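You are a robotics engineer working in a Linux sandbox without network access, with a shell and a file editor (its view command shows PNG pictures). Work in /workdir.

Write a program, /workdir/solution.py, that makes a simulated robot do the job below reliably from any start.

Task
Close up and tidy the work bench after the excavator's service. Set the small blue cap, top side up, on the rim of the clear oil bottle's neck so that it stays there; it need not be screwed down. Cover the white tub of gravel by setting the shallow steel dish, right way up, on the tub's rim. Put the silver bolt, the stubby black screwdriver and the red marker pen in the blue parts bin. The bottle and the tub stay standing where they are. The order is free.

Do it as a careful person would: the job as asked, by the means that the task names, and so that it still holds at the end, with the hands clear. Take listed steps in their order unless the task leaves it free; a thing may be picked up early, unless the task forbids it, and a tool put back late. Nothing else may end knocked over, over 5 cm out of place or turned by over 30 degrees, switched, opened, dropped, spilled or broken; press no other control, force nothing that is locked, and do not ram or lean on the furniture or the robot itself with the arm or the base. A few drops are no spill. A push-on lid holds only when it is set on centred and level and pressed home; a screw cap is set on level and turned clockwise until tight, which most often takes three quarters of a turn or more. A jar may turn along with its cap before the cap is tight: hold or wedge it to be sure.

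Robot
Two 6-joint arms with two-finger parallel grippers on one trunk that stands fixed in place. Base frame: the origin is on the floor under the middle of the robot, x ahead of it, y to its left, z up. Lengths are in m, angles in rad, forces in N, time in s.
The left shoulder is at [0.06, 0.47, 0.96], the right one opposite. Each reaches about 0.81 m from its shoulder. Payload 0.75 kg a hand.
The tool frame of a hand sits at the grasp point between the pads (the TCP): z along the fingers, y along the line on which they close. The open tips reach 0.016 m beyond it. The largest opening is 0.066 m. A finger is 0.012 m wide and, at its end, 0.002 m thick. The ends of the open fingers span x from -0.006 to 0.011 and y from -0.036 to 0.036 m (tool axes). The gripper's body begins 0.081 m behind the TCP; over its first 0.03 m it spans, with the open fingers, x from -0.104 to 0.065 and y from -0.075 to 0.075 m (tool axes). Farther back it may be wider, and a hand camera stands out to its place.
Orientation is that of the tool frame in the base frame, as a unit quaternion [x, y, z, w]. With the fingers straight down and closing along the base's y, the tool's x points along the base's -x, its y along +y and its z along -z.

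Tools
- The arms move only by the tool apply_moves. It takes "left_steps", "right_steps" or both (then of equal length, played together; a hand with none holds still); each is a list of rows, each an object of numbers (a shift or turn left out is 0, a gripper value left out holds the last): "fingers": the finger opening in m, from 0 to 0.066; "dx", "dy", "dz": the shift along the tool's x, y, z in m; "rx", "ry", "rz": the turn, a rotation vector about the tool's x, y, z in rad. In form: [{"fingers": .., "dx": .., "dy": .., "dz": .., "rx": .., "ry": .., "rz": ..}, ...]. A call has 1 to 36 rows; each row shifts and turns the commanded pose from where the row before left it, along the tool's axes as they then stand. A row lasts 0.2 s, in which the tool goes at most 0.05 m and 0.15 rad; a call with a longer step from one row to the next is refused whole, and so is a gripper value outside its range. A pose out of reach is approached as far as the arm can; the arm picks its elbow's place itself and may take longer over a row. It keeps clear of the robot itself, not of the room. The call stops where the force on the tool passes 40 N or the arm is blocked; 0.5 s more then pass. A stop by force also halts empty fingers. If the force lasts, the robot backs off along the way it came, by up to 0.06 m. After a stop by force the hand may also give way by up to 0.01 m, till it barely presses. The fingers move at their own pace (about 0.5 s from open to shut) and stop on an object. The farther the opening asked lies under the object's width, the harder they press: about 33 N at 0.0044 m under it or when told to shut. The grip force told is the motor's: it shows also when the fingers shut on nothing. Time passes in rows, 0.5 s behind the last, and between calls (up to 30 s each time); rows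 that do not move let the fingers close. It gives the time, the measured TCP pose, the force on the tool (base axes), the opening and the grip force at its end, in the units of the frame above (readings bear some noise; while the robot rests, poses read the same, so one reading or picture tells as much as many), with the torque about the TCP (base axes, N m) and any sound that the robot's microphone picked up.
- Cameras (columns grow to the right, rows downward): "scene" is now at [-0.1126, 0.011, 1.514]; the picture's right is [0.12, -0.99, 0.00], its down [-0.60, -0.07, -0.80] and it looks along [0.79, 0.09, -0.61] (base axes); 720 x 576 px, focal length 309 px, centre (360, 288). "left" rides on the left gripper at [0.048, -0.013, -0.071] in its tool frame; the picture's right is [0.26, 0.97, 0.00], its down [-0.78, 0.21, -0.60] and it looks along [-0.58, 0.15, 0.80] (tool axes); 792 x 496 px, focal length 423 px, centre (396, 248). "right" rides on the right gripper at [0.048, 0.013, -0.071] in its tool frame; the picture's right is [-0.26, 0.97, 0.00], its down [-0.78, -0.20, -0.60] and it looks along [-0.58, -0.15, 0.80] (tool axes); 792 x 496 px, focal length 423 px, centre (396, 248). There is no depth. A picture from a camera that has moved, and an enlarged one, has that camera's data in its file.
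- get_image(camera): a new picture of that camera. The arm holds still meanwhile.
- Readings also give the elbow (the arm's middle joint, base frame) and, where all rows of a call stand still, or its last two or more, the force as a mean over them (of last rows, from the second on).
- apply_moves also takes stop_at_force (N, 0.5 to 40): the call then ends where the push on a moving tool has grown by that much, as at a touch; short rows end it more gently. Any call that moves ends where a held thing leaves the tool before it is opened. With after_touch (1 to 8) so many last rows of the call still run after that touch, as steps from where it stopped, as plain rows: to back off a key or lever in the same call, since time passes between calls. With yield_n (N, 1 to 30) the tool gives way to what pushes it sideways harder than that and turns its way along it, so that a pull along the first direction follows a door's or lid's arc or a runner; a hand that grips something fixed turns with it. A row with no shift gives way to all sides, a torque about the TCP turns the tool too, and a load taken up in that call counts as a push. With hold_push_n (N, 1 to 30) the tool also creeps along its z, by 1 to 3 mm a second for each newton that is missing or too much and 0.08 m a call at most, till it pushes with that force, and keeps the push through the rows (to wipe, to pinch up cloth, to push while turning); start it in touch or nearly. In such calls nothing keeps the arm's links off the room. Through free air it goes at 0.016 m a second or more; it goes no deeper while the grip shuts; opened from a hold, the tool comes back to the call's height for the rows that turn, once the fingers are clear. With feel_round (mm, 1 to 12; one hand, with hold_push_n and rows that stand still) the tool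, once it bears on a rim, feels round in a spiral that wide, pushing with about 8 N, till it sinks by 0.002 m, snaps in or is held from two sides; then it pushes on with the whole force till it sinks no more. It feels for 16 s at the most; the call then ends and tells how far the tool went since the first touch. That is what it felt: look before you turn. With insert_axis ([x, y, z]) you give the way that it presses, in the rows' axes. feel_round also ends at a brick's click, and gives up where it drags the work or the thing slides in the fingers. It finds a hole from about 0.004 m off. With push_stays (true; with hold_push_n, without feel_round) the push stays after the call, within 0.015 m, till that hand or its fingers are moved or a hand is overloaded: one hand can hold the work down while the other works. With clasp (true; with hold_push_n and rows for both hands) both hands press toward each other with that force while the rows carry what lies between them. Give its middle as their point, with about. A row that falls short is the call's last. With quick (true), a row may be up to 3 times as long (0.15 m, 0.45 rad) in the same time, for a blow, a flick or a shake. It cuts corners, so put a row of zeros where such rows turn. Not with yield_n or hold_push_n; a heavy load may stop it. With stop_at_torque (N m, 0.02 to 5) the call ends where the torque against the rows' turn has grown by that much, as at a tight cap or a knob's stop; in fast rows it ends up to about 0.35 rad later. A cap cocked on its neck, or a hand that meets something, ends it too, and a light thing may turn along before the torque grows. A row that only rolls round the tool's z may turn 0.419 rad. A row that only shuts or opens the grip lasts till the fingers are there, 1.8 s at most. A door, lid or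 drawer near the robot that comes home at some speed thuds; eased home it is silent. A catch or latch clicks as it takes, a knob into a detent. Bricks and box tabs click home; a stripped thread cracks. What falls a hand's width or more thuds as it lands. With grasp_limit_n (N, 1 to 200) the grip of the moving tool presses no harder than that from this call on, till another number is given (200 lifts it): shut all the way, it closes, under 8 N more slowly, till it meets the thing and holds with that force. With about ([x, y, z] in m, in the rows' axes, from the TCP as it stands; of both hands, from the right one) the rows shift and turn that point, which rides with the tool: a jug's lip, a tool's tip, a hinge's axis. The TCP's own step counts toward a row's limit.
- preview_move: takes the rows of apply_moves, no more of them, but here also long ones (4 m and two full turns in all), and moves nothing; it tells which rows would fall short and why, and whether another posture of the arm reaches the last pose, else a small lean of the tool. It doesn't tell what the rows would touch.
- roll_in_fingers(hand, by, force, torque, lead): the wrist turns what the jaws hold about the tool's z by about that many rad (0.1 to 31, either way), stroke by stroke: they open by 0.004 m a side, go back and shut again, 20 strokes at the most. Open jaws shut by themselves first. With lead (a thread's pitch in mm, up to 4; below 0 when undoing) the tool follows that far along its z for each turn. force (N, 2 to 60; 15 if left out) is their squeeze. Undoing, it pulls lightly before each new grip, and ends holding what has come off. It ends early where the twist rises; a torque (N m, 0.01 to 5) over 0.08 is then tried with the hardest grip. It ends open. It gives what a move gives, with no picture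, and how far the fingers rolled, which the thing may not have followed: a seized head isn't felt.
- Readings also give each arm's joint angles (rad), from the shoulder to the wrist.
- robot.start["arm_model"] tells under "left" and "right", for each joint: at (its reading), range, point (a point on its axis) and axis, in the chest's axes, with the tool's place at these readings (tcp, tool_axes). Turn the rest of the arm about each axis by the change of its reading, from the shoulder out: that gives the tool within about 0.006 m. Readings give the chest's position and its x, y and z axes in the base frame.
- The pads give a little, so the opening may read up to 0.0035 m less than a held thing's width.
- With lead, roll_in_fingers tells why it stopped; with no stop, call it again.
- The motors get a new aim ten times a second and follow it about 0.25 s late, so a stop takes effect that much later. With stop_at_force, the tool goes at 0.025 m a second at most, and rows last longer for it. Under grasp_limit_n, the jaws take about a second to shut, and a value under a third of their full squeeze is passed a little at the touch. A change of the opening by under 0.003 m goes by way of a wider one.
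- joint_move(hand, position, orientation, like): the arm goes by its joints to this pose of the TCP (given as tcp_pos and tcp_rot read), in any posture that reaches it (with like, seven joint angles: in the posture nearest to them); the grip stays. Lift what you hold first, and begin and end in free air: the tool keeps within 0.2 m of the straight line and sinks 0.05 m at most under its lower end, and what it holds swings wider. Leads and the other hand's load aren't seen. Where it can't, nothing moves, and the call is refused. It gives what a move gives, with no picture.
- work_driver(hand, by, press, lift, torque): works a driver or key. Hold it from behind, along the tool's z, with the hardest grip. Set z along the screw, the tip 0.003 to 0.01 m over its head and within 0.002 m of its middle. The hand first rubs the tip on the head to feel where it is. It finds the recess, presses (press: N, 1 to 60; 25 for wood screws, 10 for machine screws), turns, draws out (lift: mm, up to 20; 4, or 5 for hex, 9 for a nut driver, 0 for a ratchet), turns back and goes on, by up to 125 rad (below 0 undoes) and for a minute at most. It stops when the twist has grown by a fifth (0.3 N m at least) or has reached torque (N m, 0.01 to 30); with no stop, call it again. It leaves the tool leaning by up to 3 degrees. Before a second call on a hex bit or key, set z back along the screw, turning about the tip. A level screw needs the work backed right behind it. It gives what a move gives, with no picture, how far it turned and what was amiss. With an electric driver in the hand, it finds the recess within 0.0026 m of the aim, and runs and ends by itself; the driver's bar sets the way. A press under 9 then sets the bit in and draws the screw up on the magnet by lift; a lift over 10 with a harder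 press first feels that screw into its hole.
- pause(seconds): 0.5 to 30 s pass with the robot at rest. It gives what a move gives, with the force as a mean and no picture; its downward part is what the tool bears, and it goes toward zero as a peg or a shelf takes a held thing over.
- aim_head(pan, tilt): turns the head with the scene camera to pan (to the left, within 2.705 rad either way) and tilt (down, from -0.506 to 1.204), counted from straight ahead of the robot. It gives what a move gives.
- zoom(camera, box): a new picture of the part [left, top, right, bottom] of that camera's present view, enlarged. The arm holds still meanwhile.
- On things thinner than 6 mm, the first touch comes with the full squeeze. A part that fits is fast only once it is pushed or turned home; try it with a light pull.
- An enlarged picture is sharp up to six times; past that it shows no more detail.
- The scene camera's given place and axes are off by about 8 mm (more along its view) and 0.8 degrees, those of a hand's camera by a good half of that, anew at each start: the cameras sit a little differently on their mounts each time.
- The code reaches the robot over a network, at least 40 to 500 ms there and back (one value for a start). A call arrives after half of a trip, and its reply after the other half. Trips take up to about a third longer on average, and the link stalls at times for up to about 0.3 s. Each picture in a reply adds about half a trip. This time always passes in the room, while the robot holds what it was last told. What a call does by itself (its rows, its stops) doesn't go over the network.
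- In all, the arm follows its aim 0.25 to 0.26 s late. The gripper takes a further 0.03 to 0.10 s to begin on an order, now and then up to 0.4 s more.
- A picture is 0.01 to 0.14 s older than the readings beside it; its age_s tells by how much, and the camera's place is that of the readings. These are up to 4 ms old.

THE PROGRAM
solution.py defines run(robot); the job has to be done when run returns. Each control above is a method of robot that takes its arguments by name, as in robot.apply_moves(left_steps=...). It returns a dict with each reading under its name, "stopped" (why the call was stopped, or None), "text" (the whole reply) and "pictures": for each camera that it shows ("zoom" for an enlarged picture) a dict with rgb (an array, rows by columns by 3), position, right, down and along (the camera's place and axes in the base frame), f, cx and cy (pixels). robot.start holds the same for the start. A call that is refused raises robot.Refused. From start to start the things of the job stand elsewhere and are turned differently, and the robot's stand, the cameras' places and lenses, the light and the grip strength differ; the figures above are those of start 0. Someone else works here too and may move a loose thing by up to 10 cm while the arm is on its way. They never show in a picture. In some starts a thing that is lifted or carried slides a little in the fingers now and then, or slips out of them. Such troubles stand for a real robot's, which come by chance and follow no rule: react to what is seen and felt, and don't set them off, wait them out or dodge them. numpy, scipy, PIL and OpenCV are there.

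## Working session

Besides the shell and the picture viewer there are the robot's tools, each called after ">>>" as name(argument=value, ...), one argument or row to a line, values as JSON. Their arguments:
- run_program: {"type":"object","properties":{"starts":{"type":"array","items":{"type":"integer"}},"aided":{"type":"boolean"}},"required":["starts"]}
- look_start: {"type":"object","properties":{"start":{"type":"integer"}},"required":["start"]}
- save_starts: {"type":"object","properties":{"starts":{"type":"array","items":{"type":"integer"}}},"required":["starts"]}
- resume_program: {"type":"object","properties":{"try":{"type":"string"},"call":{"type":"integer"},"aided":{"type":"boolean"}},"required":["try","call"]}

Start 0 reads:
time: 0.0
left_tcp_pos: [0.3003, 0.47, 1.1578]
left_tcp_rot: [0.0, 1.0, 0.001, -0.004]
left_ft_force: [-0.1, 0.2, -1.4]
left_ft_torque: [-0.01, -0.03, 0.02]
left_finger_gap: 0.0661
left_gripper_force: 0.1
left_joint angles: [0.002, -0.335, 0.0, 1.587, -0.002, 1.901, 0.002]
left_elbow: [0.0192, 0.4699, 1.2643]
right_tcp_pos: [0.3004, -0.4703, 1.1583]
right_tcp_rot: [0.0, 1.0, 0.0, -0.004]
right_ft_force: [-0.2, 0.5, 1.2]
right_ft_torque: [-0.01, 0.01, 0.0]
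right_finger_gap: 0.0659
right_gripper_force: 0.1
right_joint angles: [-0.002, -0.337, 0.0, 1.585, 0.0, 1.901, -0.003]
right_elbow: [0.0153, -0.4667, 1.2657]
chest position: [-0.0001, 0.0001, 0.9601]
chest axes: [[1.0, 0.0, 0.0], [0.0, 1.0, 0.0], [0.0, 0.0, 1.0]]
head pan, tilt: [0.115, 0.651]
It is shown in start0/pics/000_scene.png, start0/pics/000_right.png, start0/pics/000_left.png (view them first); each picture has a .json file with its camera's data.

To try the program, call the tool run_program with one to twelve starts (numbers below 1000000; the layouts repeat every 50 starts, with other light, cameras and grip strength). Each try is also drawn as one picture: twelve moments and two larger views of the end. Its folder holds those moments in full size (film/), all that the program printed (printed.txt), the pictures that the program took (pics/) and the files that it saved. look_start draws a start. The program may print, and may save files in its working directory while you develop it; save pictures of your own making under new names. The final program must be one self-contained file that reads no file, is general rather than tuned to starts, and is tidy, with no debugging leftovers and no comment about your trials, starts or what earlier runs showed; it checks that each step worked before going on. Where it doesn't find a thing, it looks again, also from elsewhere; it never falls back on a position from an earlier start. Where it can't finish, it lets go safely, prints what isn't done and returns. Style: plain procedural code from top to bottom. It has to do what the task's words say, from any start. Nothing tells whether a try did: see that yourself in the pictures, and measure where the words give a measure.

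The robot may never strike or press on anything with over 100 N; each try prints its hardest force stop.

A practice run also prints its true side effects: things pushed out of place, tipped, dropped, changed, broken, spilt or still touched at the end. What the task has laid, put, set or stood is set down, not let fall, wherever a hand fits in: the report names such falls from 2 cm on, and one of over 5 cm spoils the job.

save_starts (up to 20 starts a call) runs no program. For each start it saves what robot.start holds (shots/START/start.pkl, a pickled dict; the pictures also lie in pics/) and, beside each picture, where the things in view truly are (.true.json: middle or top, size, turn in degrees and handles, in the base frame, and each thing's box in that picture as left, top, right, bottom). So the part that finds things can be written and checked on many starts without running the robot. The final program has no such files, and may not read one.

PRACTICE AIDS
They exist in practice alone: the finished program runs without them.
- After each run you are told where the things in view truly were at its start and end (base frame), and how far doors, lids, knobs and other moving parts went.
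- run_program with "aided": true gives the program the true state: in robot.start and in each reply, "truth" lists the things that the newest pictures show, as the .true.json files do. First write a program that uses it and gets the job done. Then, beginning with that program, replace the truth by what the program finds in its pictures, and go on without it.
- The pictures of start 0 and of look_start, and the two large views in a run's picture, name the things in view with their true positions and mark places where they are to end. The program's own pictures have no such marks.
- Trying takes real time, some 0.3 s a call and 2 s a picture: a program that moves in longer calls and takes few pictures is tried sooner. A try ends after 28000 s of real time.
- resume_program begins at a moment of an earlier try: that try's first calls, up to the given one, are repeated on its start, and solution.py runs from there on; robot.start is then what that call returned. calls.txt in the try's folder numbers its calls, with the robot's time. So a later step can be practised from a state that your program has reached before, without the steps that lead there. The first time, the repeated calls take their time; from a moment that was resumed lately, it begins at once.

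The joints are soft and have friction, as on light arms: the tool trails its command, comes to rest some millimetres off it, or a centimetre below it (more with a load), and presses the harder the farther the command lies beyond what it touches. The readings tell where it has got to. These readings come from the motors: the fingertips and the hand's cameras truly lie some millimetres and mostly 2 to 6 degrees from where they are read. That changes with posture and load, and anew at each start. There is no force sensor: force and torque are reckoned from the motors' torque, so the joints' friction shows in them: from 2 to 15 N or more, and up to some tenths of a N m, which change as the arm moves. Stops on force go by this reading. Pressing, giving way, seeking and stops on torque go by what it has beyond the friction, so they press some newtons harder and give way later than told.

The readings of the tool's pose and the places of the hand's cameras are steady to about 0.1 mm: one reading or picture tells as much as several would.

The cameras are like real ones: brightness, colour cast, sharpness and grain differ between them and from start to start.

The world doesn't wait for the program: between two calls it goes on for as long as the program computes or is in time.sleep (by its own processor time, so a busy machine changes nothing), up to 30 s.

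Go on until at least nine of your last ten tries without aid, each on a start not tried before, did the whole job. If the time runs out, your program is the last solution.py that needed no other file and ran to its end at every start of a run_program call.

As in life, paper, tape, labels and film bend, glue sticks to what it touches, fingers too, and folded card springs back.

```bash
cd /workdir; ls -laR . | head -50; cat start0/pics/*.json; nproc; free -g; python3 -c "import numpy, scipy, cv2, PIL; print(numpy.__version__, scipy.__version__, cv2.__version__, PIL.__version__)"; python3 --version; pip list 2>/dev/null
```

```text
.:
total 16
drwxr-xr-x  4 agent agent 4096 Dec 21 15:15 .
drwxr-xr-x 22 root  root  4096 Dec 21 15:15 ..
drwxr-xr-x  2 agent agent 4096 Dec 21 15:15 pics
drwxr-xr-x  3 agent agent 4096 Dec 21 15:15 start0

./pics:
total 8
drwxr-xr-x 2 agent agent 4096 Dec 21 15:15 .
drwxr-xr-x 4 agent agent 4096 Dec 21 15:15 ..

./start0:
total 12
drwxr-xr-x 3 agent agent 4096 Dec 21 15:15 .
drwxr-xr-x 4 agent agent 4096 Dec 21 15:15 ..
drwxr-xr-x 2 agent agent 4096 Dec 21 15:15 pics

./start0/pics:
total 1476
drwxr-xr-x 2 agent agent   4096 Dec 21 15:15 .
drwxr-xr-x 3 agent agent   4096 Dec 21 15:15 ..
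-rw-r--r-- 1 agent agent    197 Jan  1  1970 000_left.json
-rw-r--r-- 1 agent agent 455189 Jan  1  1970 000_left.png
-rw-r--r-- 1 agent agent    198 Jan  1  1970 000_right.json
-rw-r--r-- 1 agent agent 420648 Jan  1  1970 000_right.png
-rw-r--r-- 1 agent agent    197 Jan  1  1970 000_scene.json
-rw-r--r-- 1 agent agent 608896 Jan  1  1970 000_scene.png
{"position": [0.2531, 0.4573, 1.2295], "right": [-0.2549, 0.9669, 0.0039], "down": [0.782, 0.2038, 0.5891], "along": [0.5688, 0.1532, -0.8081], "f": 423.4, "cx": 396.0, "cy": 248.0, "age_s": 0.038}{"position": [0.253, -0.4567, 1.2288], "right": [0.2568, 0.9665, -0.0018], "down": [0.78, -0.2061, 0.5909], "along": [0.5707, -0.1531, -0.8068], "f": 423.4, "cx": 396.0, "cy": 248.0, "age_s": 0.018}{"position": [-0.1126, 0.011, 1.514], "right": [0.1152, -0.9933, 0.0], "down": [-0.6017, -0.0698, -0.7957], "along": [0.7904, 0.0916, -0.6057], "f": 308.7, "cx": 360.0, "cy": 288.0, "age_s": 0.053}2
               total        used        free      shared  buff/cache   available
Mem:               3           0           3           0           0           3
Swap:              0           0           0
2.3.5 1.16.1 4.12.0 12.3.0
Python 3.13.15
```

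View /workdir/start0/pics/000_scene.png

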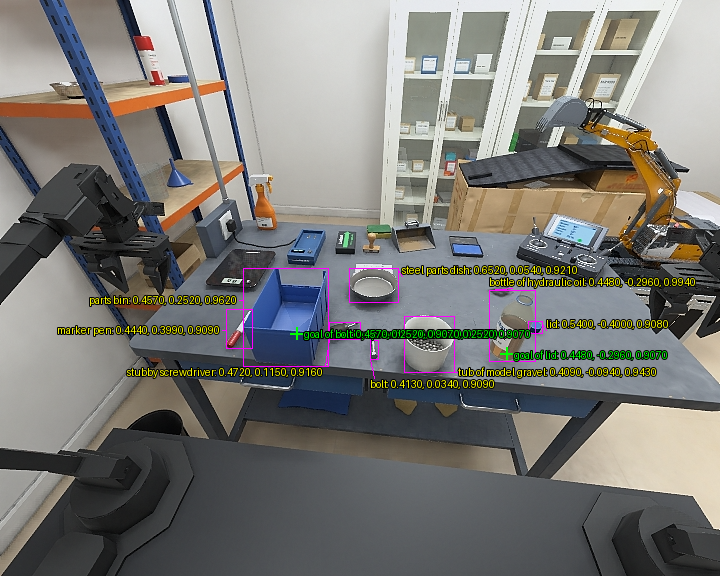

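View /workdir/start0/pics/000_right.png

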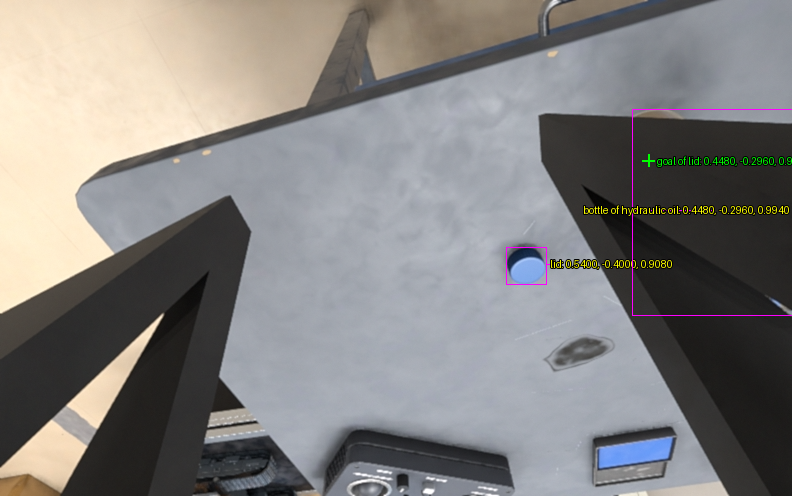

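View /workdir/start0/pics/000_left.png

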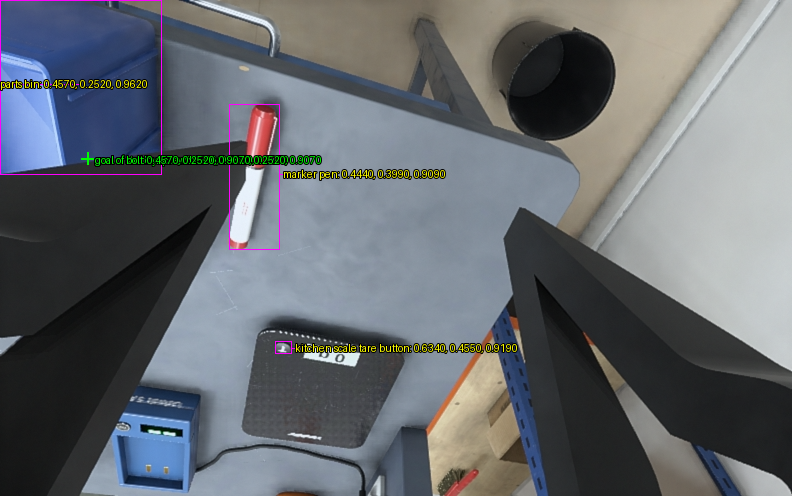

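>>> save_starts(
  starts=[0,1,2,3,4,5,6,7,8,9,10,11,12,13,14,15,16,17,18,19],
)

```text
shots/0: start.pkl, pics/000_scene.true.json, pics/000_right.true.json, pics/000_left.true.json
shots/1: start.pkl, pics/000_scene.true.json, pics/000_right.true.json, pics/000_left.true.json
shots/2: start.pkl, pics/000_scene.true.json, pics/000_right.true.json, pics/000_left.true.json
shots/3: start.pkl, pics/000_scene.true.json, pics/000_right.true.json, pics/000_left.true.json
shots/4: start.pkl, pics/000_scene.true.json, pics/000_right.true.json, pics/000_left.true.json
shots/5: start.pkl, pics/000_scene.true.json, pics/000_right.true.json, pics/000_left.true.json
shots/6: start.pkl, pics/000_scene.true.json, pics/000_right.true.json, pics/000_left.true.json
shots/7: start.pkl, pics/000_scene.true.json, pics/000_right.true.json, pics/000_left.true.json
shots/8: start.pkl, pics/000_scene.true.json, pics/000_right.true.json, pics/000_left.true.json
shots/9: start.pkl, pics/000_scene.true.json, pics/000_right.true.json, pics/000_left.true.json
shots/10: start.pkl, pics/000_scene.true.json, pics/000_right.true.json, pics/000_left.true.json
shots/11: start.pkl, pics/000_scene.true.json, pics/000_right.true.json, pics/000_left.true.json
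shots/12: start.pkl, pics/000_scene.true.json, pics/000_right.true.json, pics/000_left.true.json
shots/13: start.pkl, pics/000_scene.true.json, pics/000_right.true.json, pics/000_left.true.json
shots/14: start.pkl, pics/000_scene.true.json, pics/000_right.true.json, pics/000_left.true.json
shots/15: start.pkl, pics/000_scene.true.json, pics/000_right.true.json, pics/000_left.true.json
shots/16: start.pkl, pics/000_scene.true.json, pics/000_right.true.json, pics/000_left.true.json
shots/17: start.pkl, pics/000_scene.true.json, pics/000_right.true.json, pics/000_left.true.json
shots/18: start.pkl, pics/000_scene.true.json, pics/000_right.true.json, pics/000_left.true.json
shots/19: start.pkl, pics/000_scene.true.json, pics/000_right.true.json, pics/000_left.true.json
```

```bash
cd /workdir; ls shots/0 shots/0/pics; cat shots/0/pics/000_scene.true.json; echo; python3 -c "
import pickle
d=pickle.load(open('shots/0/start.pkl','rb'))
for k,v in d.items():
    if k=='pictures':
        for c,p in v.items(): print(c,{a:(b if a!='rgb' else b.shape) for a,b in p.items()})
    else: print(k,':',repr(v))
"
```

```text
shots/0:
pics
start.pkl

shots/0/pics:
000_left.json
000_left.png
000_left.true.json
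000_right.json
000_right.png
000_right.true.json
000_scene.json
000_scene.png
000_scene.true.json
{"time_s": 0.0, "things": [{"name": "lid", "centre": [0.54, -0.4, 0.908], "size": [0.034, 0.034, 0.016], "yaw": -90.0, "tilt": 0, "foot_top_z": [0.9, 0.916], "box": [528, 321, 542, 333]}, {"name": "bottle of hydraulic oil", "centre": [0.448, -0.296, 0.994], "size": [0.068, 0.068, 0.188], "yaw": 173.0, "tilt": 0, "foot_top_z": [0.9, 1.088], "box": [489, 290, 535, 361]}, {"name": "steel parts dish", "centre": [0.652, 0.054, 0.921], "size": [0.15, 0.146, 0.042], "yaw": -89.0, "tilt": 0, "foot_top_z": [0.9, 0.942], "box": [349, 268, 398, 302]}, {"name": "tub of model gravel", "centre": [0.409, -0.094, 0.943], "size": [0.116, 0.113, 0.085], "yaw": -33.0, "tilt": 0, "foot_top_z": [0.9, 0.985], "box": [404, 316, 454, 372]}, {"name": "marker pen", "centre": [0.444, 0.399, 0.909], "size": [0.135, 0.02, 0.018], "yaw": 176.0, "tilt": 0, "foot_top_z": [0.9, 0.918], "box": [226, 309, 252, 348]}, {"name": "parts bin", "centre": [0.457, 0.252, 0.962], "size": [0.15, 0.235, 0.125], "yaw": 91.0, "tilt": 0, "foot_top_z": [0.9, 1.025], "handles": [[0.571, 0.254, 0.965]], "box": [243, 268, 328, 366]}, {"name": "stubby screwdriver", "centre": [0.472, 0.115, 0.916], "size": [0.095, 0.036, 0.033], "yaw": -47.0, "tilt": 0, "foot_top_z": [0.9, 0.933], "handles": [[0.454, 0.134, 0.916]], "box": [329, 322, 360, 339]}, {"name": "bolt", "centre": [0.413, 0.034, 0.909], "size": [0.058, 0.02, 0.017], "yaw": 6.0, "tilt": 0, "foot_top_z": [0.9, 0.917], "box": [370, 340, 378, 359]}, {"name": "kitchen scale tare button", "centre": [0.634, 0.455, 0.919], "handles": [[0.634, 0.455, 0.921]], "moves": "slides", "axis": [0.0, 0.0, -1.0], "now": -0.0, "shut_open": [0.0, 0.002]}]}
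stopped : None
text : 'time: 0.0\nleft_tcp_pos: [0.3003, 0.47, 1.1578]\nleft_tcp_rot: [0.0, 1.0, 0.001, -0.004]\nleft_ft_force: [-0.1, 0.2, -1.4]\nleft_ft_torque: [-0.01, -0.03, 0.02]\nleft_finger_gap: 0.0661\nleft_gripper_force: 0.1\nleft_joint angles: [0.002, -0.335, 0.0, 1.587, -0.002, 1.901, 0.002]\nleft_elbow: [0.0192, 0.4699, 1.2643]\nright_tcp_pos: [0.3004, -0.4703, 1.1583]\nright_tcp_rot: [0.0, 1.0, 0.0, -0.004]\nright_ft_force: [-0.2, 0.5, 1.2]\nright_ft_torque: [-0.01, 0.01, 0.0]\nright_finger_gap: 0.0659\nright_gripper_force: 0.1\nright_joint angles: [-0.002, -0.337, 0.0, 1.585, 0.0, 1.901, -0.003]\nright_elbow: [0.0153, -0.4667, 1.2657]\nchest position: [-0.0001, 0.0001, 0.9601]\nchest axes: [[1.0, 0.0, 0.0], [0.0, 1.0, 0.0], [0.0, 0.0, 1.0]]\nhead pan, tilt: [0.115, 0.651]'
time : 0.0
left_tcp_pos : [0.3003, 0.47, 1.1578]
left_tcp_rot : [0.0, 1.0, 0.001, -0.004]
left_ft_force : [-0.1, 0.2, -1.4]
left_ft_torque : [-0.01, -0.03, 0.02]
left_finger_gap : 0.0661
left_gripper_force : 0.1
left_joint angles : [0.002, -0.335, 0.0, 1.587, -0.002, 1.901, 0.002]
left_elbow : [0.0192, 0.4699, 1.2643]
right_tcp_pos : [0.3004, -0.4703, 1.1583]
right_tcp_rot : [0.0, 1.0, 0.0, -0.004]
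right_ft_force : [-0.2, 0.5, 1.2]
right_ft_torque : [-0.01, 0.01, 0.0]
right_finger_gap : 0.0659
right_gripper_force : 0.1
right_joint angles : [-0.002, -0.337, 0.0, 1.585, 0.0, 1.901, -0.003]
right_elbow : [0.0153, -0.4667, 1.2657]
chest position : [-0.0001, 0.0001, 0.9601]
chest axes : [[1.0, 0.0, 0.0], [0.0, 1.0, 0.0], [0.0, 0.0, 1.0]]
head pan, tilt : [0.115, 0.651]
scene {'position': array([-0.1126,  0.011 ,  1.514 ]), 'right': array([ 0.1152, -0.9933,  0.    ]), 'down': array([-0.6017, -0.0698, -0.7957]), 'along': array([ 0.7904,  0.0916, -0.6057]), 'f': 308.7, 'cx': 360.0, 'cy': 288.0, 'age_s': 0.053, 'rgb': (576, 720, 3)}
right {'position': array([ 0.253 , -0.4567,  1.2288]), 'right': array([ 0.2568,  0.9665, -0.0018]), 'down': array([ 0.78  , -0.2061,  0.5909]), 'along': array([ 0.5707, -0.1531, -0.8068]), 'f': 423.4, 'cx': 396.0, 'cy': 248.0, 'age_s': 0.018, 'rgb': (496, 792, 3)}
left {'position': array([0.2531, 0.4573, 1.2295]), 'right': array([-0.2549,  0.9669,  0.0039]), 'down': array([0.782 , 0.2038, 0.5891]), 'along': array([ 0.5688,  0.1532, -0.8081]), 'f': 423.4, 'cx': 396.0, 'cy': 248.0, 'age_s': 0.038, 'rgb': (496, 792, 3)}
arm_model : {'left': {'at': [0.00209, -0.33545, 0.0, 1.58563, -0.00105, 1.90119, 0.00157], 'range': [[-3.05433, 3.05433], [-1.81514, 1.22173], [0.0, 0.0], [0.03491, 3.10669], [-3.05433, 3.05433], [-1.8326, 2.19911], [-3.05433, 3.05433]], 'point': [[0.06, 0.47, -0.0481], [0.06, 0.47, 0.0], [0.06, 0.47, 0.0], [0.0175, 0.4701, 0.3029], [0.2073, 0.4697, 0.3659], [0.3022, 0.4695, 0.3974], [0.3012, 0.4696, 0.2927]], 'axis': [[0.0, 0.0, -1.0], [0.0021, 1.0, 0.0], [0.0, 0.0, 0.0], [0.0021, 1.0, 0.0], [-0.949, 0.002, -0.3152], [0.0017, 1.0, 0.001], [0.0097, -0.0011, 1.0]], 'slides': [False, False, False, False, False, False, False], 'tcp': [0.3003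, 0.4697, 0.1977], 'tool_axes': [[-1.0, -0.0006, 0.0089], [-0.0006, 1.0, 0.0011], [-0.0089, 0.0011, -1.0]]}, 'right': {'at': [-0.00192, -0.33598, 0.0, 1.58476, -0.00052, 1.90031, -0.00349], 'range': [[-3.05433, 3.05433], [-1.81514, 1.22173], [0.0, 0.0], [0.03491, 3.10669], [-3.05433, 3.05433], [-1.8326, 2.19911], [-3.05433, 3.05433]], 'point': [[0.06, -0.47, -0.048], [0.06, -0.47, 0.0], [0.06, -0.47, 0.0], [0.0173, -0.4699, 0.3029], [0.207, -0.4703, 0.3662], [0.3019, -0.4705, 0.3978], [0.3011, -0.4705, 0.2931]], 'axis': [[0.0, 0.0, 1.0], [0.002, 1.0, 0.0], [0.0, 0.0, 0.0], [0.002, 1.0, 0.0], [0.9486, -0.0019, 0.3166], [0.0021, 1.0, -0.0005], [-0.0074, -0.0005, -1.0]], 'slides': [False, False, False, False, False, False, False], 'tcp': [0.3005, -0.4706, 0.1981], 'tool_axes': [[-1.0, -0.0005, 0.0066], [-0.0005, 1.0, -0.0005], [-0.0066, -0.0005, -1.0]]}}
```

>>> save_starts(
  starts=[20,21,22,23,24,25,26,27,28,29,30,31,32,33,34,35,36,37,38,39],
)

```text
shots/20: start.pkl, pics/000_scene.true.json, pics/000_right.true.json, pics/000_left.true.json
shots/21: start.pkl, pics/000_scene.true.json, pics/000_right.true.json, pics/000_left.true.json
shots/22: start.pkl, pics/000_scene.true.json, pics/000_right.true.json, pics/000_left.true.json
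shots/23: start.pkl, pics/000_scene.true.json, pics/000_right.true.json, pics/000_left.true.json
shots/24: start.pkl, pics/000_scene.true.json, pics/000_right.true.json, pics/000_left.true.json
shots/25: start.pkl, pics/000_scene.true.json, pics/000_right.true.json, pics/000_left.true.json
shots/26: start.pkl, pics/000_scene.true.json, pics/000_right.true.json, pics/000_left.true.json
shots/27: start.pkl, pics/000_scene.true.json, pics/000_right.true.json, pics/000_left.true.json
shots/28: start.pkl, pics/000_scene.true.json, pics/000_right.true.json, pics/000_left.true.json
shots/29: start.pkl, pics/000_scene.true.json, pics/000_right.true.json, pics/000_left.true.json
shots/30: start.pkl, pics/000_scene.true.json, pics/000_right.true.json, pics/000_left.true.json
shots/31: start.pkl, pics/000_scene.true.json, pics/000_right.true.json, pics/000_left.true.json
shots/32: start.pkl, pics/000_scene.true.json, pics/000_right.true.json, pics/000_left.true.json
shots/33: start.pkl, pics/000_scene.true.json, pics/000_right.true.json, pics/000_left.true.json
shots/34: start.pkl, pics/000_scene.true.json, pics/000_right.true.json, pics/000_left.true.json
shots/35: start.pkl, pics/000_scene.true.json, pics/000_right.true.json, pics/000_left.true.json
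shots/36: start.pkl, pics/000_scene.true.json, pics/000_right.true.json, pics/000_left.true.json
shots/37: start.pkl, pics/000_scene.true.json, pics/000_right.true.json, pics/000_left.true.json
shots/38: start.pkl, pics/000_scene.true.json, pics/000_right.true.json, pics/000_left.true.json
shots/39: start.pkl, pics/000_scene.true.json, pics/000_right.true.json, pics/000_left.true.json
```

```bash
cd /workdir; python3 -c "
import json,pickle
for s in range(20):
    d=pickle.load(open(f'shots/{s}/start.pkl','rb'))
    print('start',s,d['head pan, tilt'],d['left_tcp_pos'],d['right_tcp_pos'],d['chest position'],d['pictures']['scene']['position'],d['pictures']['scene']['f'],d['pictures']['left']['f'],d['pictures']['right']['f'])
    for t in json.load(open(f'shots/{s}/pics/000_scene.true.json'))['things']:
        print('   ',t['name'],t['centre'],t.get('size'),t.get('yaw'),t.get('tilt'),t.get('foot_top_z'))
"
python3 -c "
from PIL import Image
for g in range(2):
    im=Image.new('RGB',(720*3,576*2))
    for i in range(6):
        im.paste(Image.open(f'/workdir/shots/{g*6+i+1}/pics/000_scene.png'),((i%3)*720,(i//3)*576))
    im.save(f'/tmp/m{g}.png')
"
```

```text
start 0 [0.115, 0.651] [0.3003, 0.47, 1.1578] [0.3004, -0.4703, 1.1583] [-0.0001, 0.0001, 0.9601] [-0.1126  0.011   1.514 ] 308.7 423.4 423.4
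    lid [0.54, -0.4, 0.908] [0.034, 0.034, 0.016] -90.0 0 [0.9, 0.916]
    bottle of hydraulic oil [0.448, -0.296, 0.994] [0.068, 0.068, 0.188] 173.0 0 [0.9, 1.088]
    steel parts dish [0.652, 0.054, 0.921] [0.15, 0.146, 0.042] -89.0 0 [0.9, 0.942]
    tub of model gravel [0.409, -0.094, 0.943] [0.116, 0.113, 0.085] -33.0 0 [0.9, 0.985]
    marker pen [0.444, 0.399, 0.909] [0.135, 0.02, 0.018] 176.0 0 [0.9, 0.918]
    parts bin [0.457, 0.252, 0.962] [0.15, 0.235, 0.125] 91.0 0 [0.9, 1.025]
    stubby screwdriver [0.472, 0.115, 0.916] [0.095, 0.036, 0.033] -47.0 0 [0.9, 0.933]
    bolt [0.413, 0.034, 0.909] [0.058, 0.02, 0.017] 6.0 0 [0.9, 0.917]
    kitchen scale tare button [0.634, 0.455, 0.919] None None None None
start 1 [0.0, 0.909] [0.3005, 0.47, 1.1584] [0.3003, -0.4708, 1.1582] [-0.0, 0.0001, 0.9599] [-1.2550e-01 -1.0000e-04  1.4911e+00] 319.7 423.4 423.4
    lid [0.49, -0.45, 0.908] [0.034, 0.034, 0.016] -90.0 0 [0.9, 0.916]
    bottle of hydraulic oil [0.603, -0.368, 0.994] [0.068, 0.068, 0.188] 33.0 0 [0.9, 1.088]
    steel parts dish [0.581, 0.005, 0.921] [0.15, 0.146, 0.042] 115.0 0 [0.9, 0.942]
    tub of model gravel [0.408, -0.178, 0.943] [0.116, 0.113, 0.085] -103.0 0 [0.9, 0.985]
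    marker pen [0.365, 0.429, 0.909] [0.135, 0.02, 0.018] -33.0 0 [0.9, 0.918]
    parts bin [0.434, 0.236, 0.962] [0.15, 0.235, 0.125] 77.0 0 [0.9, 1.025]
    stubby screwdriver [0.339, 0.068, 0.916] [0.095, 0.036, 0.033] -106.0 0 [0.9, 0.933]
    bolt [0.415, -0.063, 0.909] [0.058, 0.02, 0.017] -122.0 0 [0.9, 0.917]
    kitchen scale tare button [0.584, 0.405, 0.919] None None None None
    right bench drawer [0.468, -0.32, 0.789] None None None None
    kitchen scale [0.67, 0.46, 0.909] [0.17, 0.22, 0.018] -90.0 0 [0.9, 0.918]
start 2 [-0.01, 0.578] [0.3004, 0.4697, 1.1581] [0.3004, -0.4703, 1.1578] [-0.0001, -0.0, 0.96] [-1.092e-01 -1.000e-03  1.521e+00] 356.3 423.4 423.4
    lid [0.54, -0.5, 0.908] [0.034, 0.034, 0.016] -90.0 0 [0.9, 0.916]
    bottle of hydraulic oil [0.405, -0.352, 0.994] [0.068, 0.068, 0.188] -82.0 0 [0.9, 1.088]
    steel parts dish [0.62, -0.04, 0.921] [0.15, 0.146, 0.042] -90.0 0 [0.9, 0.942]
    tub of model gravel [0.515, -0.214, 0.943] [0.116, 0.113, 0.085] 100.0 0 [0.9, 0.985]
    marker pen [0.381, 0.328, 0.909] [0.135, 0.02, 0.018] -110.0 0 [0.9, 0.918]
    parts bin [0.67, 0.18, 0.962] [0.15, 0.235, 0.125] -5.0 0 [0.9, 1.025]
    stubby screwdriver [0.423, 0.043, 0.916] [0.095, 0.036, 0.033] 178.0 0 [0.9, 0.933]
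    bolt [0.401, -0.139, 0.909] [0.058, 0.02, 0.017] 128.0 0 [0.9, 0.917]
    kitchen scale tare button [0.634, 0.355, 0.919] None None None None
    right bench drawer [0.518, -0.37, 0.789] None None None None
start 3 [0.077, 0.738] [0.3003, 0.4697, 1.1583] [0.3006, -0.4695, 1.1578] [-0.0001, 0.0001, 0.96] [-0.1161  0.0071  1.5059] 357.6 423.4 423.4
    lid [0.44, -0.4, 0.908] [0.034, 0.034, 0.016] -90.0 0 [0.9, 0.916]
    bottle of hydraulic oil [0.532, -0.3, 0.994] [0.068, 0.068, 0.188] 35.0 0 [0.9, 1.088]
    steel parts dish [0.52, 0.06, 0.921] [0.15, 0.146, 0.042] -90.0 0 [0.9, 0.942]
    tub of model gravel [0.493, -0.106, 0.943] [0.116, 0.113, 0.085] -25.0 0 [0.9, 0.985]
    marker pen [0.428, 0.427, 0.909] [0.135, 0.02, 0.018] -103.0 0 [0.9, 0.918]
    parts bin [0.388, 0.248, 0.962] [0.15, 0.235, 0.125] 94.0 0 [0.9, 1.025]
    stubby screwdriver [0.365, 0.046, 0.916] [0.095, 0.036, 0.033] 59.0 0 [0.9, 0.933]
    bolt [0.304, -0.029, 0.909] [0.058, 0.02, 0.017] 178.0 0 [0.9, 0.917]
    kitchen scale tare button [0.534, 0.455, 0.919] None None None None
    kitchen scale [0.62, 0.51, 0.909] [0.17, 0.22, 0.018] -90.0 0 [0.9, 0.918]
    left bench drawer [0.418, 0.315, 0.789] None None None None
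    right bench drawer [0.418, -0.27, 0.789] None None None None
start 4 [0.133, 0.96] [0.2472, 0.1522, 1.2118] [0.3004, -0.4704, 1.1585] [0.0, -0.0, 0.9599] [-0.1295  0.0103  1.4871] 301.0 423.4 423.4
    lid [0.49, -0.35, 0.908] [0.034, 0.034, 0.016] -90.0 0 [0.9, 0.916]
    bottle of hydraulic oil [0.335, -0.176, 0.994] [0.068, 0.068, 0.188] 46.0 0 [0.9, 1.088]
    steel parts dish [0.57, 0.11, 0.921] [0.15, 0.146, 0.042] -90.0 0 [0.9, 0.942]
    tub of model gravel [0.503, -0.077, 0.943] [0.116, 0.113, 0.085] 114.0 0 [0.9, 0.985]
    marker pen [0.433, 0.487, 0.909] [0.135, 0.02, 0.018] 151.0 0 [0.9, 0.918]
    parts bin [0.438, 0.299, 0.962] [0.15, 0.235, 0.125] -85.0 0 [0.9, 1.025]
    stubby screwdriver [0.35, 0.151, 0.916] [0.095, 0.036, 0.033] 76.0 0 [0.9, 0.933]
    bolt [0.356, 0.021, 0.909] [0.058, 0.02, 0.017] -88.0 0 [0.9, 0.917]
start 5 [-0.03, 0.813] [0.3004, 0.4698, 1.1579] [0.3006, -0.4693, 1.1578] [-0.0001, 0.0001, 0.96] [-0.1199 -0.0026  1.4991] 287.1 423.4 423.4
    lid [0.54, -0.45, 0.908] [0.034, 0.034, 0.016] -90.0 0 [0.9, 0.916]
    bottle of hydraulic oil [0.42, -0.379, 0.994] [0.068, 0.068, 0.188] 154.0 0 [0.9, 1.088]
    steel parts dish [0.62, 0.01, 0.921] [0.15, 0.146, 0.042] -90.0 0 [0.9, 0.942]
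    tub of model gravel [0.58, -0.171, 0.943] [0.116, 0.113, 0.085] -50.0 0 [0.9, 0.985]
    marker pen [0.416, 0.358, 0.909] [0.135, 0.02, 0.018] -174.0 0 [0.9, 0.918]
    parts bin [0.576, 0.228, 0.962] [0.15, 0.235, 0.125] -87.0 0 [0.9, 1.025]
    stubby screwdriver [0.474, 0.091, 0.916] [0.095, 0.036, 0.033] -165.0 0 [0.9, 0.933]
    bolt [0.467, -0.014, 0.909] [0.058, 0.02, 0.017] -100.0 0 [0.9, 0.917]
    kitchen scale tare button [0.634, 0.405, 0.919] None None None None
start 6 [0.204, 0.641] [0.3005, 0.4699, 1.1574] [0.3007, -0.4698, 1.158] [0.0, 0.0001, 0.96] [-0.1135  0.0193  1.515 ] 291.2 423.4 423.4
    lid [0.49, -0.4, 0.908] [0.034, 0.034, 0.016] -90.0 0 [0.9, 0.916]
    bottle of hydraulic oil [0.44, -0.235, 0.994] [0.068, 0.068, 0.188] -74.0 0 [0.9, 1.088]
    steel parts dish [0.559, 0.066, 0.921] [0.15, 0.146, 0.042] -72.0 0 [0.9, 0.942]
    tub of model gravel [0.49, -0.1, 0.943] [0.116, 0.113, 0.085] -90.0 0 [0.9, 0.985]
    marker pen [0.399, 0.557, 0.909] [0.135, 0.02, 0.018] -24.0 0 [0.9, 0.918]
    parts bin [0.427, 0.358, 0.962] [0.15, 0.235, 0.125] -164.0 0 [0.9, 1.025]
    stubby screwdriver [0.393, 0.015, 0.916] [0.095, 0.036, 0.033] 103.0 0 [0.9, 0.933]
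    bolt [0.321, 0.032, 0.909] [0.058, 0.02, 0.017] -97.0 0 [0.9, 0.917]
    left bench drawer [0.468, 0.315, 0.789] None None None None
    kitchen scale [0.67, 0.51, 0.909] [0.17, 0.22, 0.018] -90.0 0 [0.9, 0.918]
start 7 [0.133, 0.881] [0.3004, 0.4698, 1.1582] [0.3006, -0.4698, 1.1583] [-0.0001, -0.0, 0.96] [-0.1245  0.011   1.4934] 276.9 423.4 423.4
    lid [0.44, -0.4, 0.908] [0.034, 0.034, 0.016] -90.0 0 [0.9, 0.916]
    bottle of hydraulic oil [0.38, -0.22, 0.994] [0.068, 0.068, 0.188] 8.0 0 [0.9, 1.088]
    steel parts dish [0.51, 0.06, 0.921] [0.15, 0.146, 0.042] -90.0 0 [0.9, 0.942]
    tub of model gravel [0.493, -0.089, 0.943] [0.116, 0.113, 0.085] -4.0 0 [0.9, 0.985]
    marker pen [0.418, 0.507, 0.909] [0.135, 0.02, 0.018] -143.0 0 [0.9, 0.918]
    parts bin [0.435, 0.292, 0.962] [0.15, 0.235, 0.125] -88.0 0 [0.9, 1.025]
    stubby screwdriver [0.29, 0.123, 0.916] [0.095, 0.036, 0.033] 110.0 0 [0.9, 0.933]
    bolt [0.331, -0.051, 0.909] [0.058, 0.02, 0.017] -138.0 0 [0.9, 0.917]
    kitchen scale tare button [0.534, 0.455, 0.919] None None None None
    kitchen scale [0.62, 0.51, 0.909] [0.17, 0.22, 0.018] -90.0 0 [0.9, 0.918]
    left bench drawer [0.418, 0.315, 0.789] None None None None
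    right bench drawer [0.418, -0.27, 0.789] None None None None
start 8 [0.269, 0.586] [0.3003, 0.2922, 1.213] [0.3005, -0.4704, 1.1586] [-0.0001, 0.0, 0.96] [-0.113   0.026   1.5202] 333.2 423.4 423.4
    lid [0.49, -0.25, 0.908] [0.034, 0.034, 0.016] -90.0 0 [0.9, 0.916]
    bottle of hydraulic oil [0.461, -0.097, 0.994] [0.068, 0.068, 0.188] 78.0 0 [0.9, 1.088]
    steel parts dish [0.592, 0.199, 0.921] [0.15, 0.146, 0.042] -176.0 0 [0.9, 0.942]
    tub of model gravel [0.544, 0.036, 0.943] [0.116, 0.113, 0.085] 82.0 0 [0.9, 0.985]
    marker pen [0.354, 0.449, 0.909] [0.135, 0.02, 0.018] -77.0 0 [0.9, 0.918]
    parts bin [0.562, 0.404, 0.962] [0.15, 0.235, 0.125] 72.0 0 [0.9, 1.025]
    stubby screwdriver [0.324, 0.227, 0.916] [0.095, 0.036, 0.033] 98.0 0 [0.9, 0.933]
    bolt [0.434, 0.17, 0.909] [0.058, 0.02, 0.017] -115.0 0 [0.9, 0.917]
start 9 [-0.014, 0.785] [0.3002, 0.4696, 1.1582] [0.2775, -0.2203, 1.2127] [-0.0, 0.0, 0.9599] [-1.1830e-01 -1.3000e-03  1.5016e+00] 304.3 423.4 423.4
    lid [0.49, -0.55, 0.908] [0.034, 0.034, 0.016] -90.0 0 [0.9, 0.916]
    bottle of hydraulic oil [0.529, -0.434, 0.994] [0.068, 0.068, 0.188] -85.0 0 [0.9, 1.088]
    steel parts dish [0.57, -0.09, 0.921] [0.15, 0.146, 0.042] -90.0 0 [0.9, 0.942]
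    tub of model gravel [0.43, -0.298, 0.943] [0.116, 0.113, 0.085] -105.0 0 [0.9, 0.985]
    marker pen [0.367, 0.395, 0.909] [0.135, 0.02, 0.018] 82.0 0 [0.9, 0.918]
    parts bin [0.486, 0.146, 0.962] [0.15, 0.235, 0.125] 91.0 0 [0.9, 1.025]
    stubby screwdriver [0.341, 0.008, 0.916] [0.095, 0.036, 0.033] -17.0 0 [0.9, 0.933]
    bolt [0.366, -0.187, 0.909] [0.058, 0.02, 0.017] 164.0 0 [0.9, 0.917]
start 10 [0.168, 0.602] [0.3004, 0.4699, 1.1582] [0.3008, -0.4701, 1.1584] [-0.0001, -0.0001, 0.96] [-0.1114  0.0161  1.5187] 298.9 423.4 423.4
    lid [0.44, -0.4, 0.908] [0.034, 0.034, 0.016] -90.0 0 [0.9, 0.916]
    bottle of hydraulic oil [0.335, -0.212, 0.994] [0.068, 0.068, 0.188] 82.0 0 [0.9, 1.088]
    steel parts dish [0.525, 0.064, 0.921] [0.15, 0.146, 0.042] -8.0 0 [0.9, 0.942]
    tub of model gravel [0.49, -0.13, 0.943] [0.116, 0.113, 0.085] -80.0 0 [0.9, 0.985]
    marker pen [0.33, 0.498, 0.909] [0.135, 0.02, 0.018] 151.0 0 [0.9, 0.918]
    parts bin [0.538, 0.304, 0.962] [0.15, 0.235, 0.125] 89.0 0 [0.9, 1.025]
    stubby screwdriver [0.351, 0.079, 0.916] [0.095, 0.036, 0.033] -160.0 0 [0.9, 0.933]
    bolt [0.335, -0.051, 0.909] [0.058, 0.02, 0.017] -90.0 0 [0.9, 0.917]
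    kitchen scale tare button [0.534, 0.455, 0.919] None None None None
    kitchen scale [0.62, 0.51, 0.909] [0.17, 0.22, 0.018] -90.0 0 [0.9, 0.918]
    left bench drawer [0.418, 0.315, 0.789] None None None None
    right bench drawer [0.418, -0.27, 0.789] None None None None
start 11 [-0.082, 0.827] [0.3002, 0.4701, 1.158] [0.3004, -0.4697, 1.158] [0.0, 0.0, 0.9599] [-0.1208 -0.0071  1.4979] 318.6 423.4 423.4
    lid [0.54, -0.45, 0.908] [0.034, 0.034, 0.016] -90.0 0 [0.9, 0.916]
    bottle of hydraulic oil [0.451, -0.294, 0.994] [0.068, 0.068, 0.188] 51.0 0 [0.9, 1.088]
    steel parts dish [0.62, 0.01, 0.921] [0.15, 0.146, 0.042] -90.0 0 [0.9, 0.942]
    tub of model gravel [0.598, -0.226, 0.943] [0.116, 0.113, 0.085] 165.0 0 [0.9, 0.985]
    marker pen [0.409, 0.33, 0.909] [0.135, 0.02, 0.018] 92.0 0 [0.9, 0.918]
    parts bin [0.57, 0.219, 0.962] [0.15, 0.235, 0.125] -73.0 0 [0.9, 1.025]
    stubby screwdriver [0.41, 0.06, 0.916] [0.095, 0.036, 0.033] -178.0 0 [0.9, 0.933]
    bolt [0.423, -0.062, 0.909] [0.058, 0.02, 0.017] -66.0 0 [0.9, 0.917]
    kitchen scale tare button [0.634, 0.405, 0.919] None None None None
start 12 [-0.014, 0.82] [0.3003, 0.4699, 1.1581] [0.3006, -0.4696, 1.1579] [-0.0002, 0.0, 0.96] [-1.2020e-01 -1.2000e-03  1.4985e+00] 332.2 423.4 423.4
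    lid [0.49, -0.45, 0.908] [0.034, 0.034, 0.016] -90.0 0 [0.9, 0.916]
    bottle of hydraulic oil [0.422, -0.384, 0.994] [0.068, 0.068, 0.188] 9.0 0 [0.9, 1.088]
    steel parts dish [0.57, 0.01, 0.921] [0.15, 0.146, 0.042] -90.0 0 [0.9, 0.942]
    tub of model gravel [0.441, -0.163, 0.943] [0.116, 0.113, 0.085] -58.0 0 [0.9, 0.985]
    marker pen [0.392, 0.414, 0.909] [0.135, 0.02, 0.018] 55.0 0 [0.9, 0.918]
    parts bin [0.511, 0.234, 0.962] [0.15, 0.235, 0.125] -99.0 0 [0.9, 1.025]
    stubby screwdriver [0.344, 0.089, 0.916] [0.095, 0.036, 0.033] -169.0 0 [0.9, 0.933]
    bolt [0.403, -0.042, 0.909] [0.058, 0.02, 0.017] 172.0 0 [0.9, 0.917]
    kitchen scale tare button [0.584, 0.405, 0.919] None None None None
    right bench drawer [0.468, -0.32, 0.789] None None None None
    kitchen scale [0.67, 0.46, 0.909] [0.17, 0.22, 0.018] -90.0 0 [0.9, 0.918]
start 13 [-0.051, 0.773] [0.3, 0.4705, 1.158] [0.3005, -0.4697, 1.1583] [0.0, -0.0001, 0.96] [-0.1178 -0.0045  1.5027] 319.7 423.4 423.4
    lid [0.49, -0.4, 0.908] [0.034, 0.034, 0.016] -90.0 0 [0.9, 0.916]
    bottle of hydraulic oil [0.517, -0.156, 0.994] [0.068, 0.068, 0.188] -40.0 0 [0.9, 1.088]
    steel parts dish [0.59, 0.053, 0.921] [0.15, 0.146, 0.042] -89.0 0 [0.9, 0.942]
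    tub of model gravel [0.358, -0.128, 0.943] [0.116, 0.113, 0.085] 129.0 0 [0.9, 0.985]
    marker pen [0.521, 0.376, 0.909] [0.135, 0.02, 0.018] 21.0 0 [0.9, 0.918]
    parts bin [0.525, 0.235, 0.962] [0.15, 0.235, 0.125] -87.0 0 [0.9, 1.025]
    stubby screwdriver [0.432, 0.066, 0.916] [0.095, 0.036, 0.033] -2.0 0 [0.9, 0.933]
    bolt [0.341, 0.103, 0.909] [0.058, 0.02, 0.017] 98.0 0 [0.9, 0.917]
    kitchen scale tare button [0.584, 0.455, 0.919] None None None None
    left bench drawer [0.468, 0.315, 0.789] None None None None
    kitchen scale [0.67, 0.51, 0.909] [0.17, 0.22, 0.018] -90.0 0 [0.9, 0.918]
start 14 [0.229, 0.824] [0.2895, 0.2047, 1.2128] [0.3008, -0.47, 1.1583] [-0.0, 0.0001, 0.9599] [-0.1227  0.0196  1.4982] 279.0 423.4 423.4
    lid [0.54, -0.3, 0.908] [0.034, 0.034, 0.016] -90.0 0 [0.9, 0.916]
    bottle of hydraulic oil [0.452, -0.133, 0.994] [0.068, 0.068, 0.188] -70.0 0 [0.9, 1.088]
    steel parts dish [0.62, 0.16, 0.921] [0.15, 0.146, 0.042] -90.0 0 [0.9, 0.942]
    tub of model gravel [0.566, -0.004, 0.943] [0.116, 0.113, 0.085] -78.0 0 [0.9, 0.985]
    marker pen [0.438, 0.493, 0.909] [0.135, 0.02, 0.018] -175.0 0 [0.9, 0.918]
    parts bin [0.536, 0.349, 0.962] [0.15, 0.235, 0.125] -79.0 0 [0.9, 1.025]
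    stubby screwdriver [0.441, 0.163, 0.916] [0.095, 0.036, 0.033] 85.0 0 [0.9, 0.933]
    bolt [0.438, -0.024, 0.909] [0.058, 0.02, 0.017] 145.0 0 [0.9, 0.917]
start 15 [-0.112, 0.583] [0.3003, 0.4698, 1.1574] [0.2968, -0.1948, 1.2131] [-0.0001, 0.0, 0.96] [-0.1099 -0.0109  1.5206] 286.8 423.4 423.4
    lid [0.59, -0.45, 0.908] [0.034, 0.034, 0.016] -90.0 0 [0.9, 0.916]
    bottle of hydraulic oil [0.456, -0.356, 0.994] [0.068, 0.068, 0.188] -79.0 0 [0.9, 1.088]
    steel parts dish [0.675, -0.1, 0.921] [0.15, 0.146, 0.042] -175.0 0 [0.9, 0.942]
    tub of model gravel [0.478, -0.145, 0.943] [0.116, 0.113, 0.085] -25.0 0 [0.9, 0.985]
    marker pen [0.547, 0.461, 0.909] [0.135, 0.02, 0.018] -117.0 0 [0.9, 0.918]
    parts bin [0.541, 0.222, 0.962] [0.15, 0.235, 0.125] 179.0 0 [0.9, 1.025]
    stubby screwdriver [0.465, 0.052, 0.916] [0.095, 0.036, 0.033] -1.0 0 [0.9, 0.933]
    bolt [0.475, -0.038, 0.909] [0.058, 0.02, 0.017] 8.0 0 [0.9, 0.917]
start 16 [0.031, 0.775] [0.3006, 0.1886, 1.211] [0.3008, -0.4705, 1.1584] [0.0, -0.0002, 0.9599] [-0.1177  0.0027  1.5026] 292.2 423.4 423.4
    lid [0.54, -0.35, 0.908] [0.034, 0.034, 0.016] -90.0 0 [0.9, 0.916]
    bottle of hydraulic oil [0.405, -0.115, 0.994] [0.068, 0.068, 0.188] 167.0 0 [0.9, 1.088]
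    steel parts dish [0.624, 0.118, 0.921] [0.15, 0.146, 0.042] -170.0 0 [0.9, 0.942]
    tub of model gravel [0.599, -0.163, 0.943] [0.116, 0.113, 0.085] -54.0 0 [0.9, 0.985]
    marker pen [0.517, 0.497, 0.909] [0.135, 0.02, 0.018] 30.0 0 [0.9, 0.918]
    parts bin [0.555, 0.298, 0.962] [0.15, 0.235, 0.125] -91.0 0 [0.9, 1.025]
    stubby screwdriver [0.371, 0.17, 0.916] [0.095, 0.036, 0.033] 98.0 0 [0.9, 0.933]
    bolt [0.46, 0.086, 0.909] [0.058, 0.02, 0.017] -7.0 0 [0.9, 0.917]
start 17 [-0.038, 0.789] [0.3007, 0.4698, 1.1576] [0.2482, -0.1506, 1.2112] [0.0001, -0.0003, 0.96] [-0.1186 -0.0033  1.5013] 268.7 423.4 423.4
    lid [0.54, -0.45, 0.908] [0.034, 0.034, 0.016] -90.0 0 [0.9, 0.916]
    bottle of hydraulic oil [0.58, -0.314, 0.994] [0.068, 0.068, 0.188] -116.0 0 [0.9, 1.088]
    steel parts dish [0.607, -0.01, 0.921] [0.15, 0.146, 0.042] -79.0 0 [0.9, 0.942]
    tub of model gravel [0.533, -0.187, 0.943] [0.116, 0.113, 0.085] 170.0 0 [0.9, 0.985]
    marker pen [0.412, 0.393, 0.909] [0.135, 0.02, 0.018] 106.0 0 [0.9, 0.918]
    parts bin [0.626, 0.239, 0.962] [0.15, 0.235, 0.125] -76.0 0 [0.9, 1.025]
    stubby screwdriver [0.381, 0.054, 0.916] [0.095, 0.036, 0.033] -83.0 0 [0.9, 0.933]
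    bolt [0.374, -0.138, 0.909] [0.058, 0.02, 0.017] -102.0 0 [0.9, 0.917]
    kitchen scale tare button [0.634, 0.405, 0.919] None None None None
start 18 [0.262, 0.829] [0.3038, 0.2885, 1.2133] [0.3002, -0.4701, 1.1583] [0.0, 0.0, 0.96] [-0.1236  0.0223  1.4979] 342.9 423.4 423.4
    lid [0.44, -0.3, 0.908] [0.034, 0.034, 0.016] -90.0 0 [0.9, 0.916]
    bottle of hydraulic oil [0.397, -0.121, 0.994] [0.068, 0.068, 0.188] 89.0 0 [0.9, 1.088]
    steel parts dish [0.543, 0.154, 0.921] [0.15, 0.146, 0.042] 6.0 0 [0.9, 0.942]
    tub of model gravel [0.458, -0.004, 0.943] [0.116, 0.113, 0.085] 179.0 0 [0.9, 0.985]
    marker pen [0.318, 0.573, 0.909] [0.135, 0.02, 0.018] -140.0 0 [0.9, 0.918]
    parts bin [0.457, 0.388, 0.962] [0.15, 0.235, 0.125] -103.0 0 [0.9, 1.025]
    stubby screwdriver [0.312, 0.196, 0.916] [0.095, 0.036, 0.033] -78.0 0 [0.9, 0.933]
    bolt [0.394, 0.117, 0.909] [0.058, 0.02, 0.017] 41.0 0 [0.9, 0.917]
start 19 [0.038, 0.691] [0.2487, 0.1503, 1.2108] [0.3, -0.47, 1.1584] [0.0002, -0.0001, 0.9601] [-0.1137  0.0035  1.5102] 344.9 423.4 423.4
    lid [0.54, -0.4, 0.908] [0.034, 0.034, 0.016] -90.0 0 [0.9, 0.916]
    bottle of hydraulic oil [0.576, -0.252, 0.994] [0.068, 0.068, 0.188] -12.0 0 [0.9, 1.088]
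    steel parts dish [0.646, 0.05, 0.921] [0.15, 0.146, 0.042] -92.0 0 [0.9, 0.942]
    tub of model gravel [0.45, 0.0, 0.943] [0.116, 0.113, 0.085] 95.0 0 [0.9, 0.985]
    marker pen [0.526, 0.554, 0.909] [0.135, 0.02, 0.018] 150.0 0 [0.9, 0.918]
    parts bin [0.534, 0.281, 0.962] [0.15, 0.235, 0.125] -78.0 0 [0.9, 1.025]
    stubby screwdriver [0.394, 0.12, 0.916] [0.095, 0.036, 0.033] 165.0 0 [0.9, 0.933]
    bolt [0.507, 0.15, 0.909] [0.058, 0.02, 0.017] 163.0 0 [0.9, 0.917]
```

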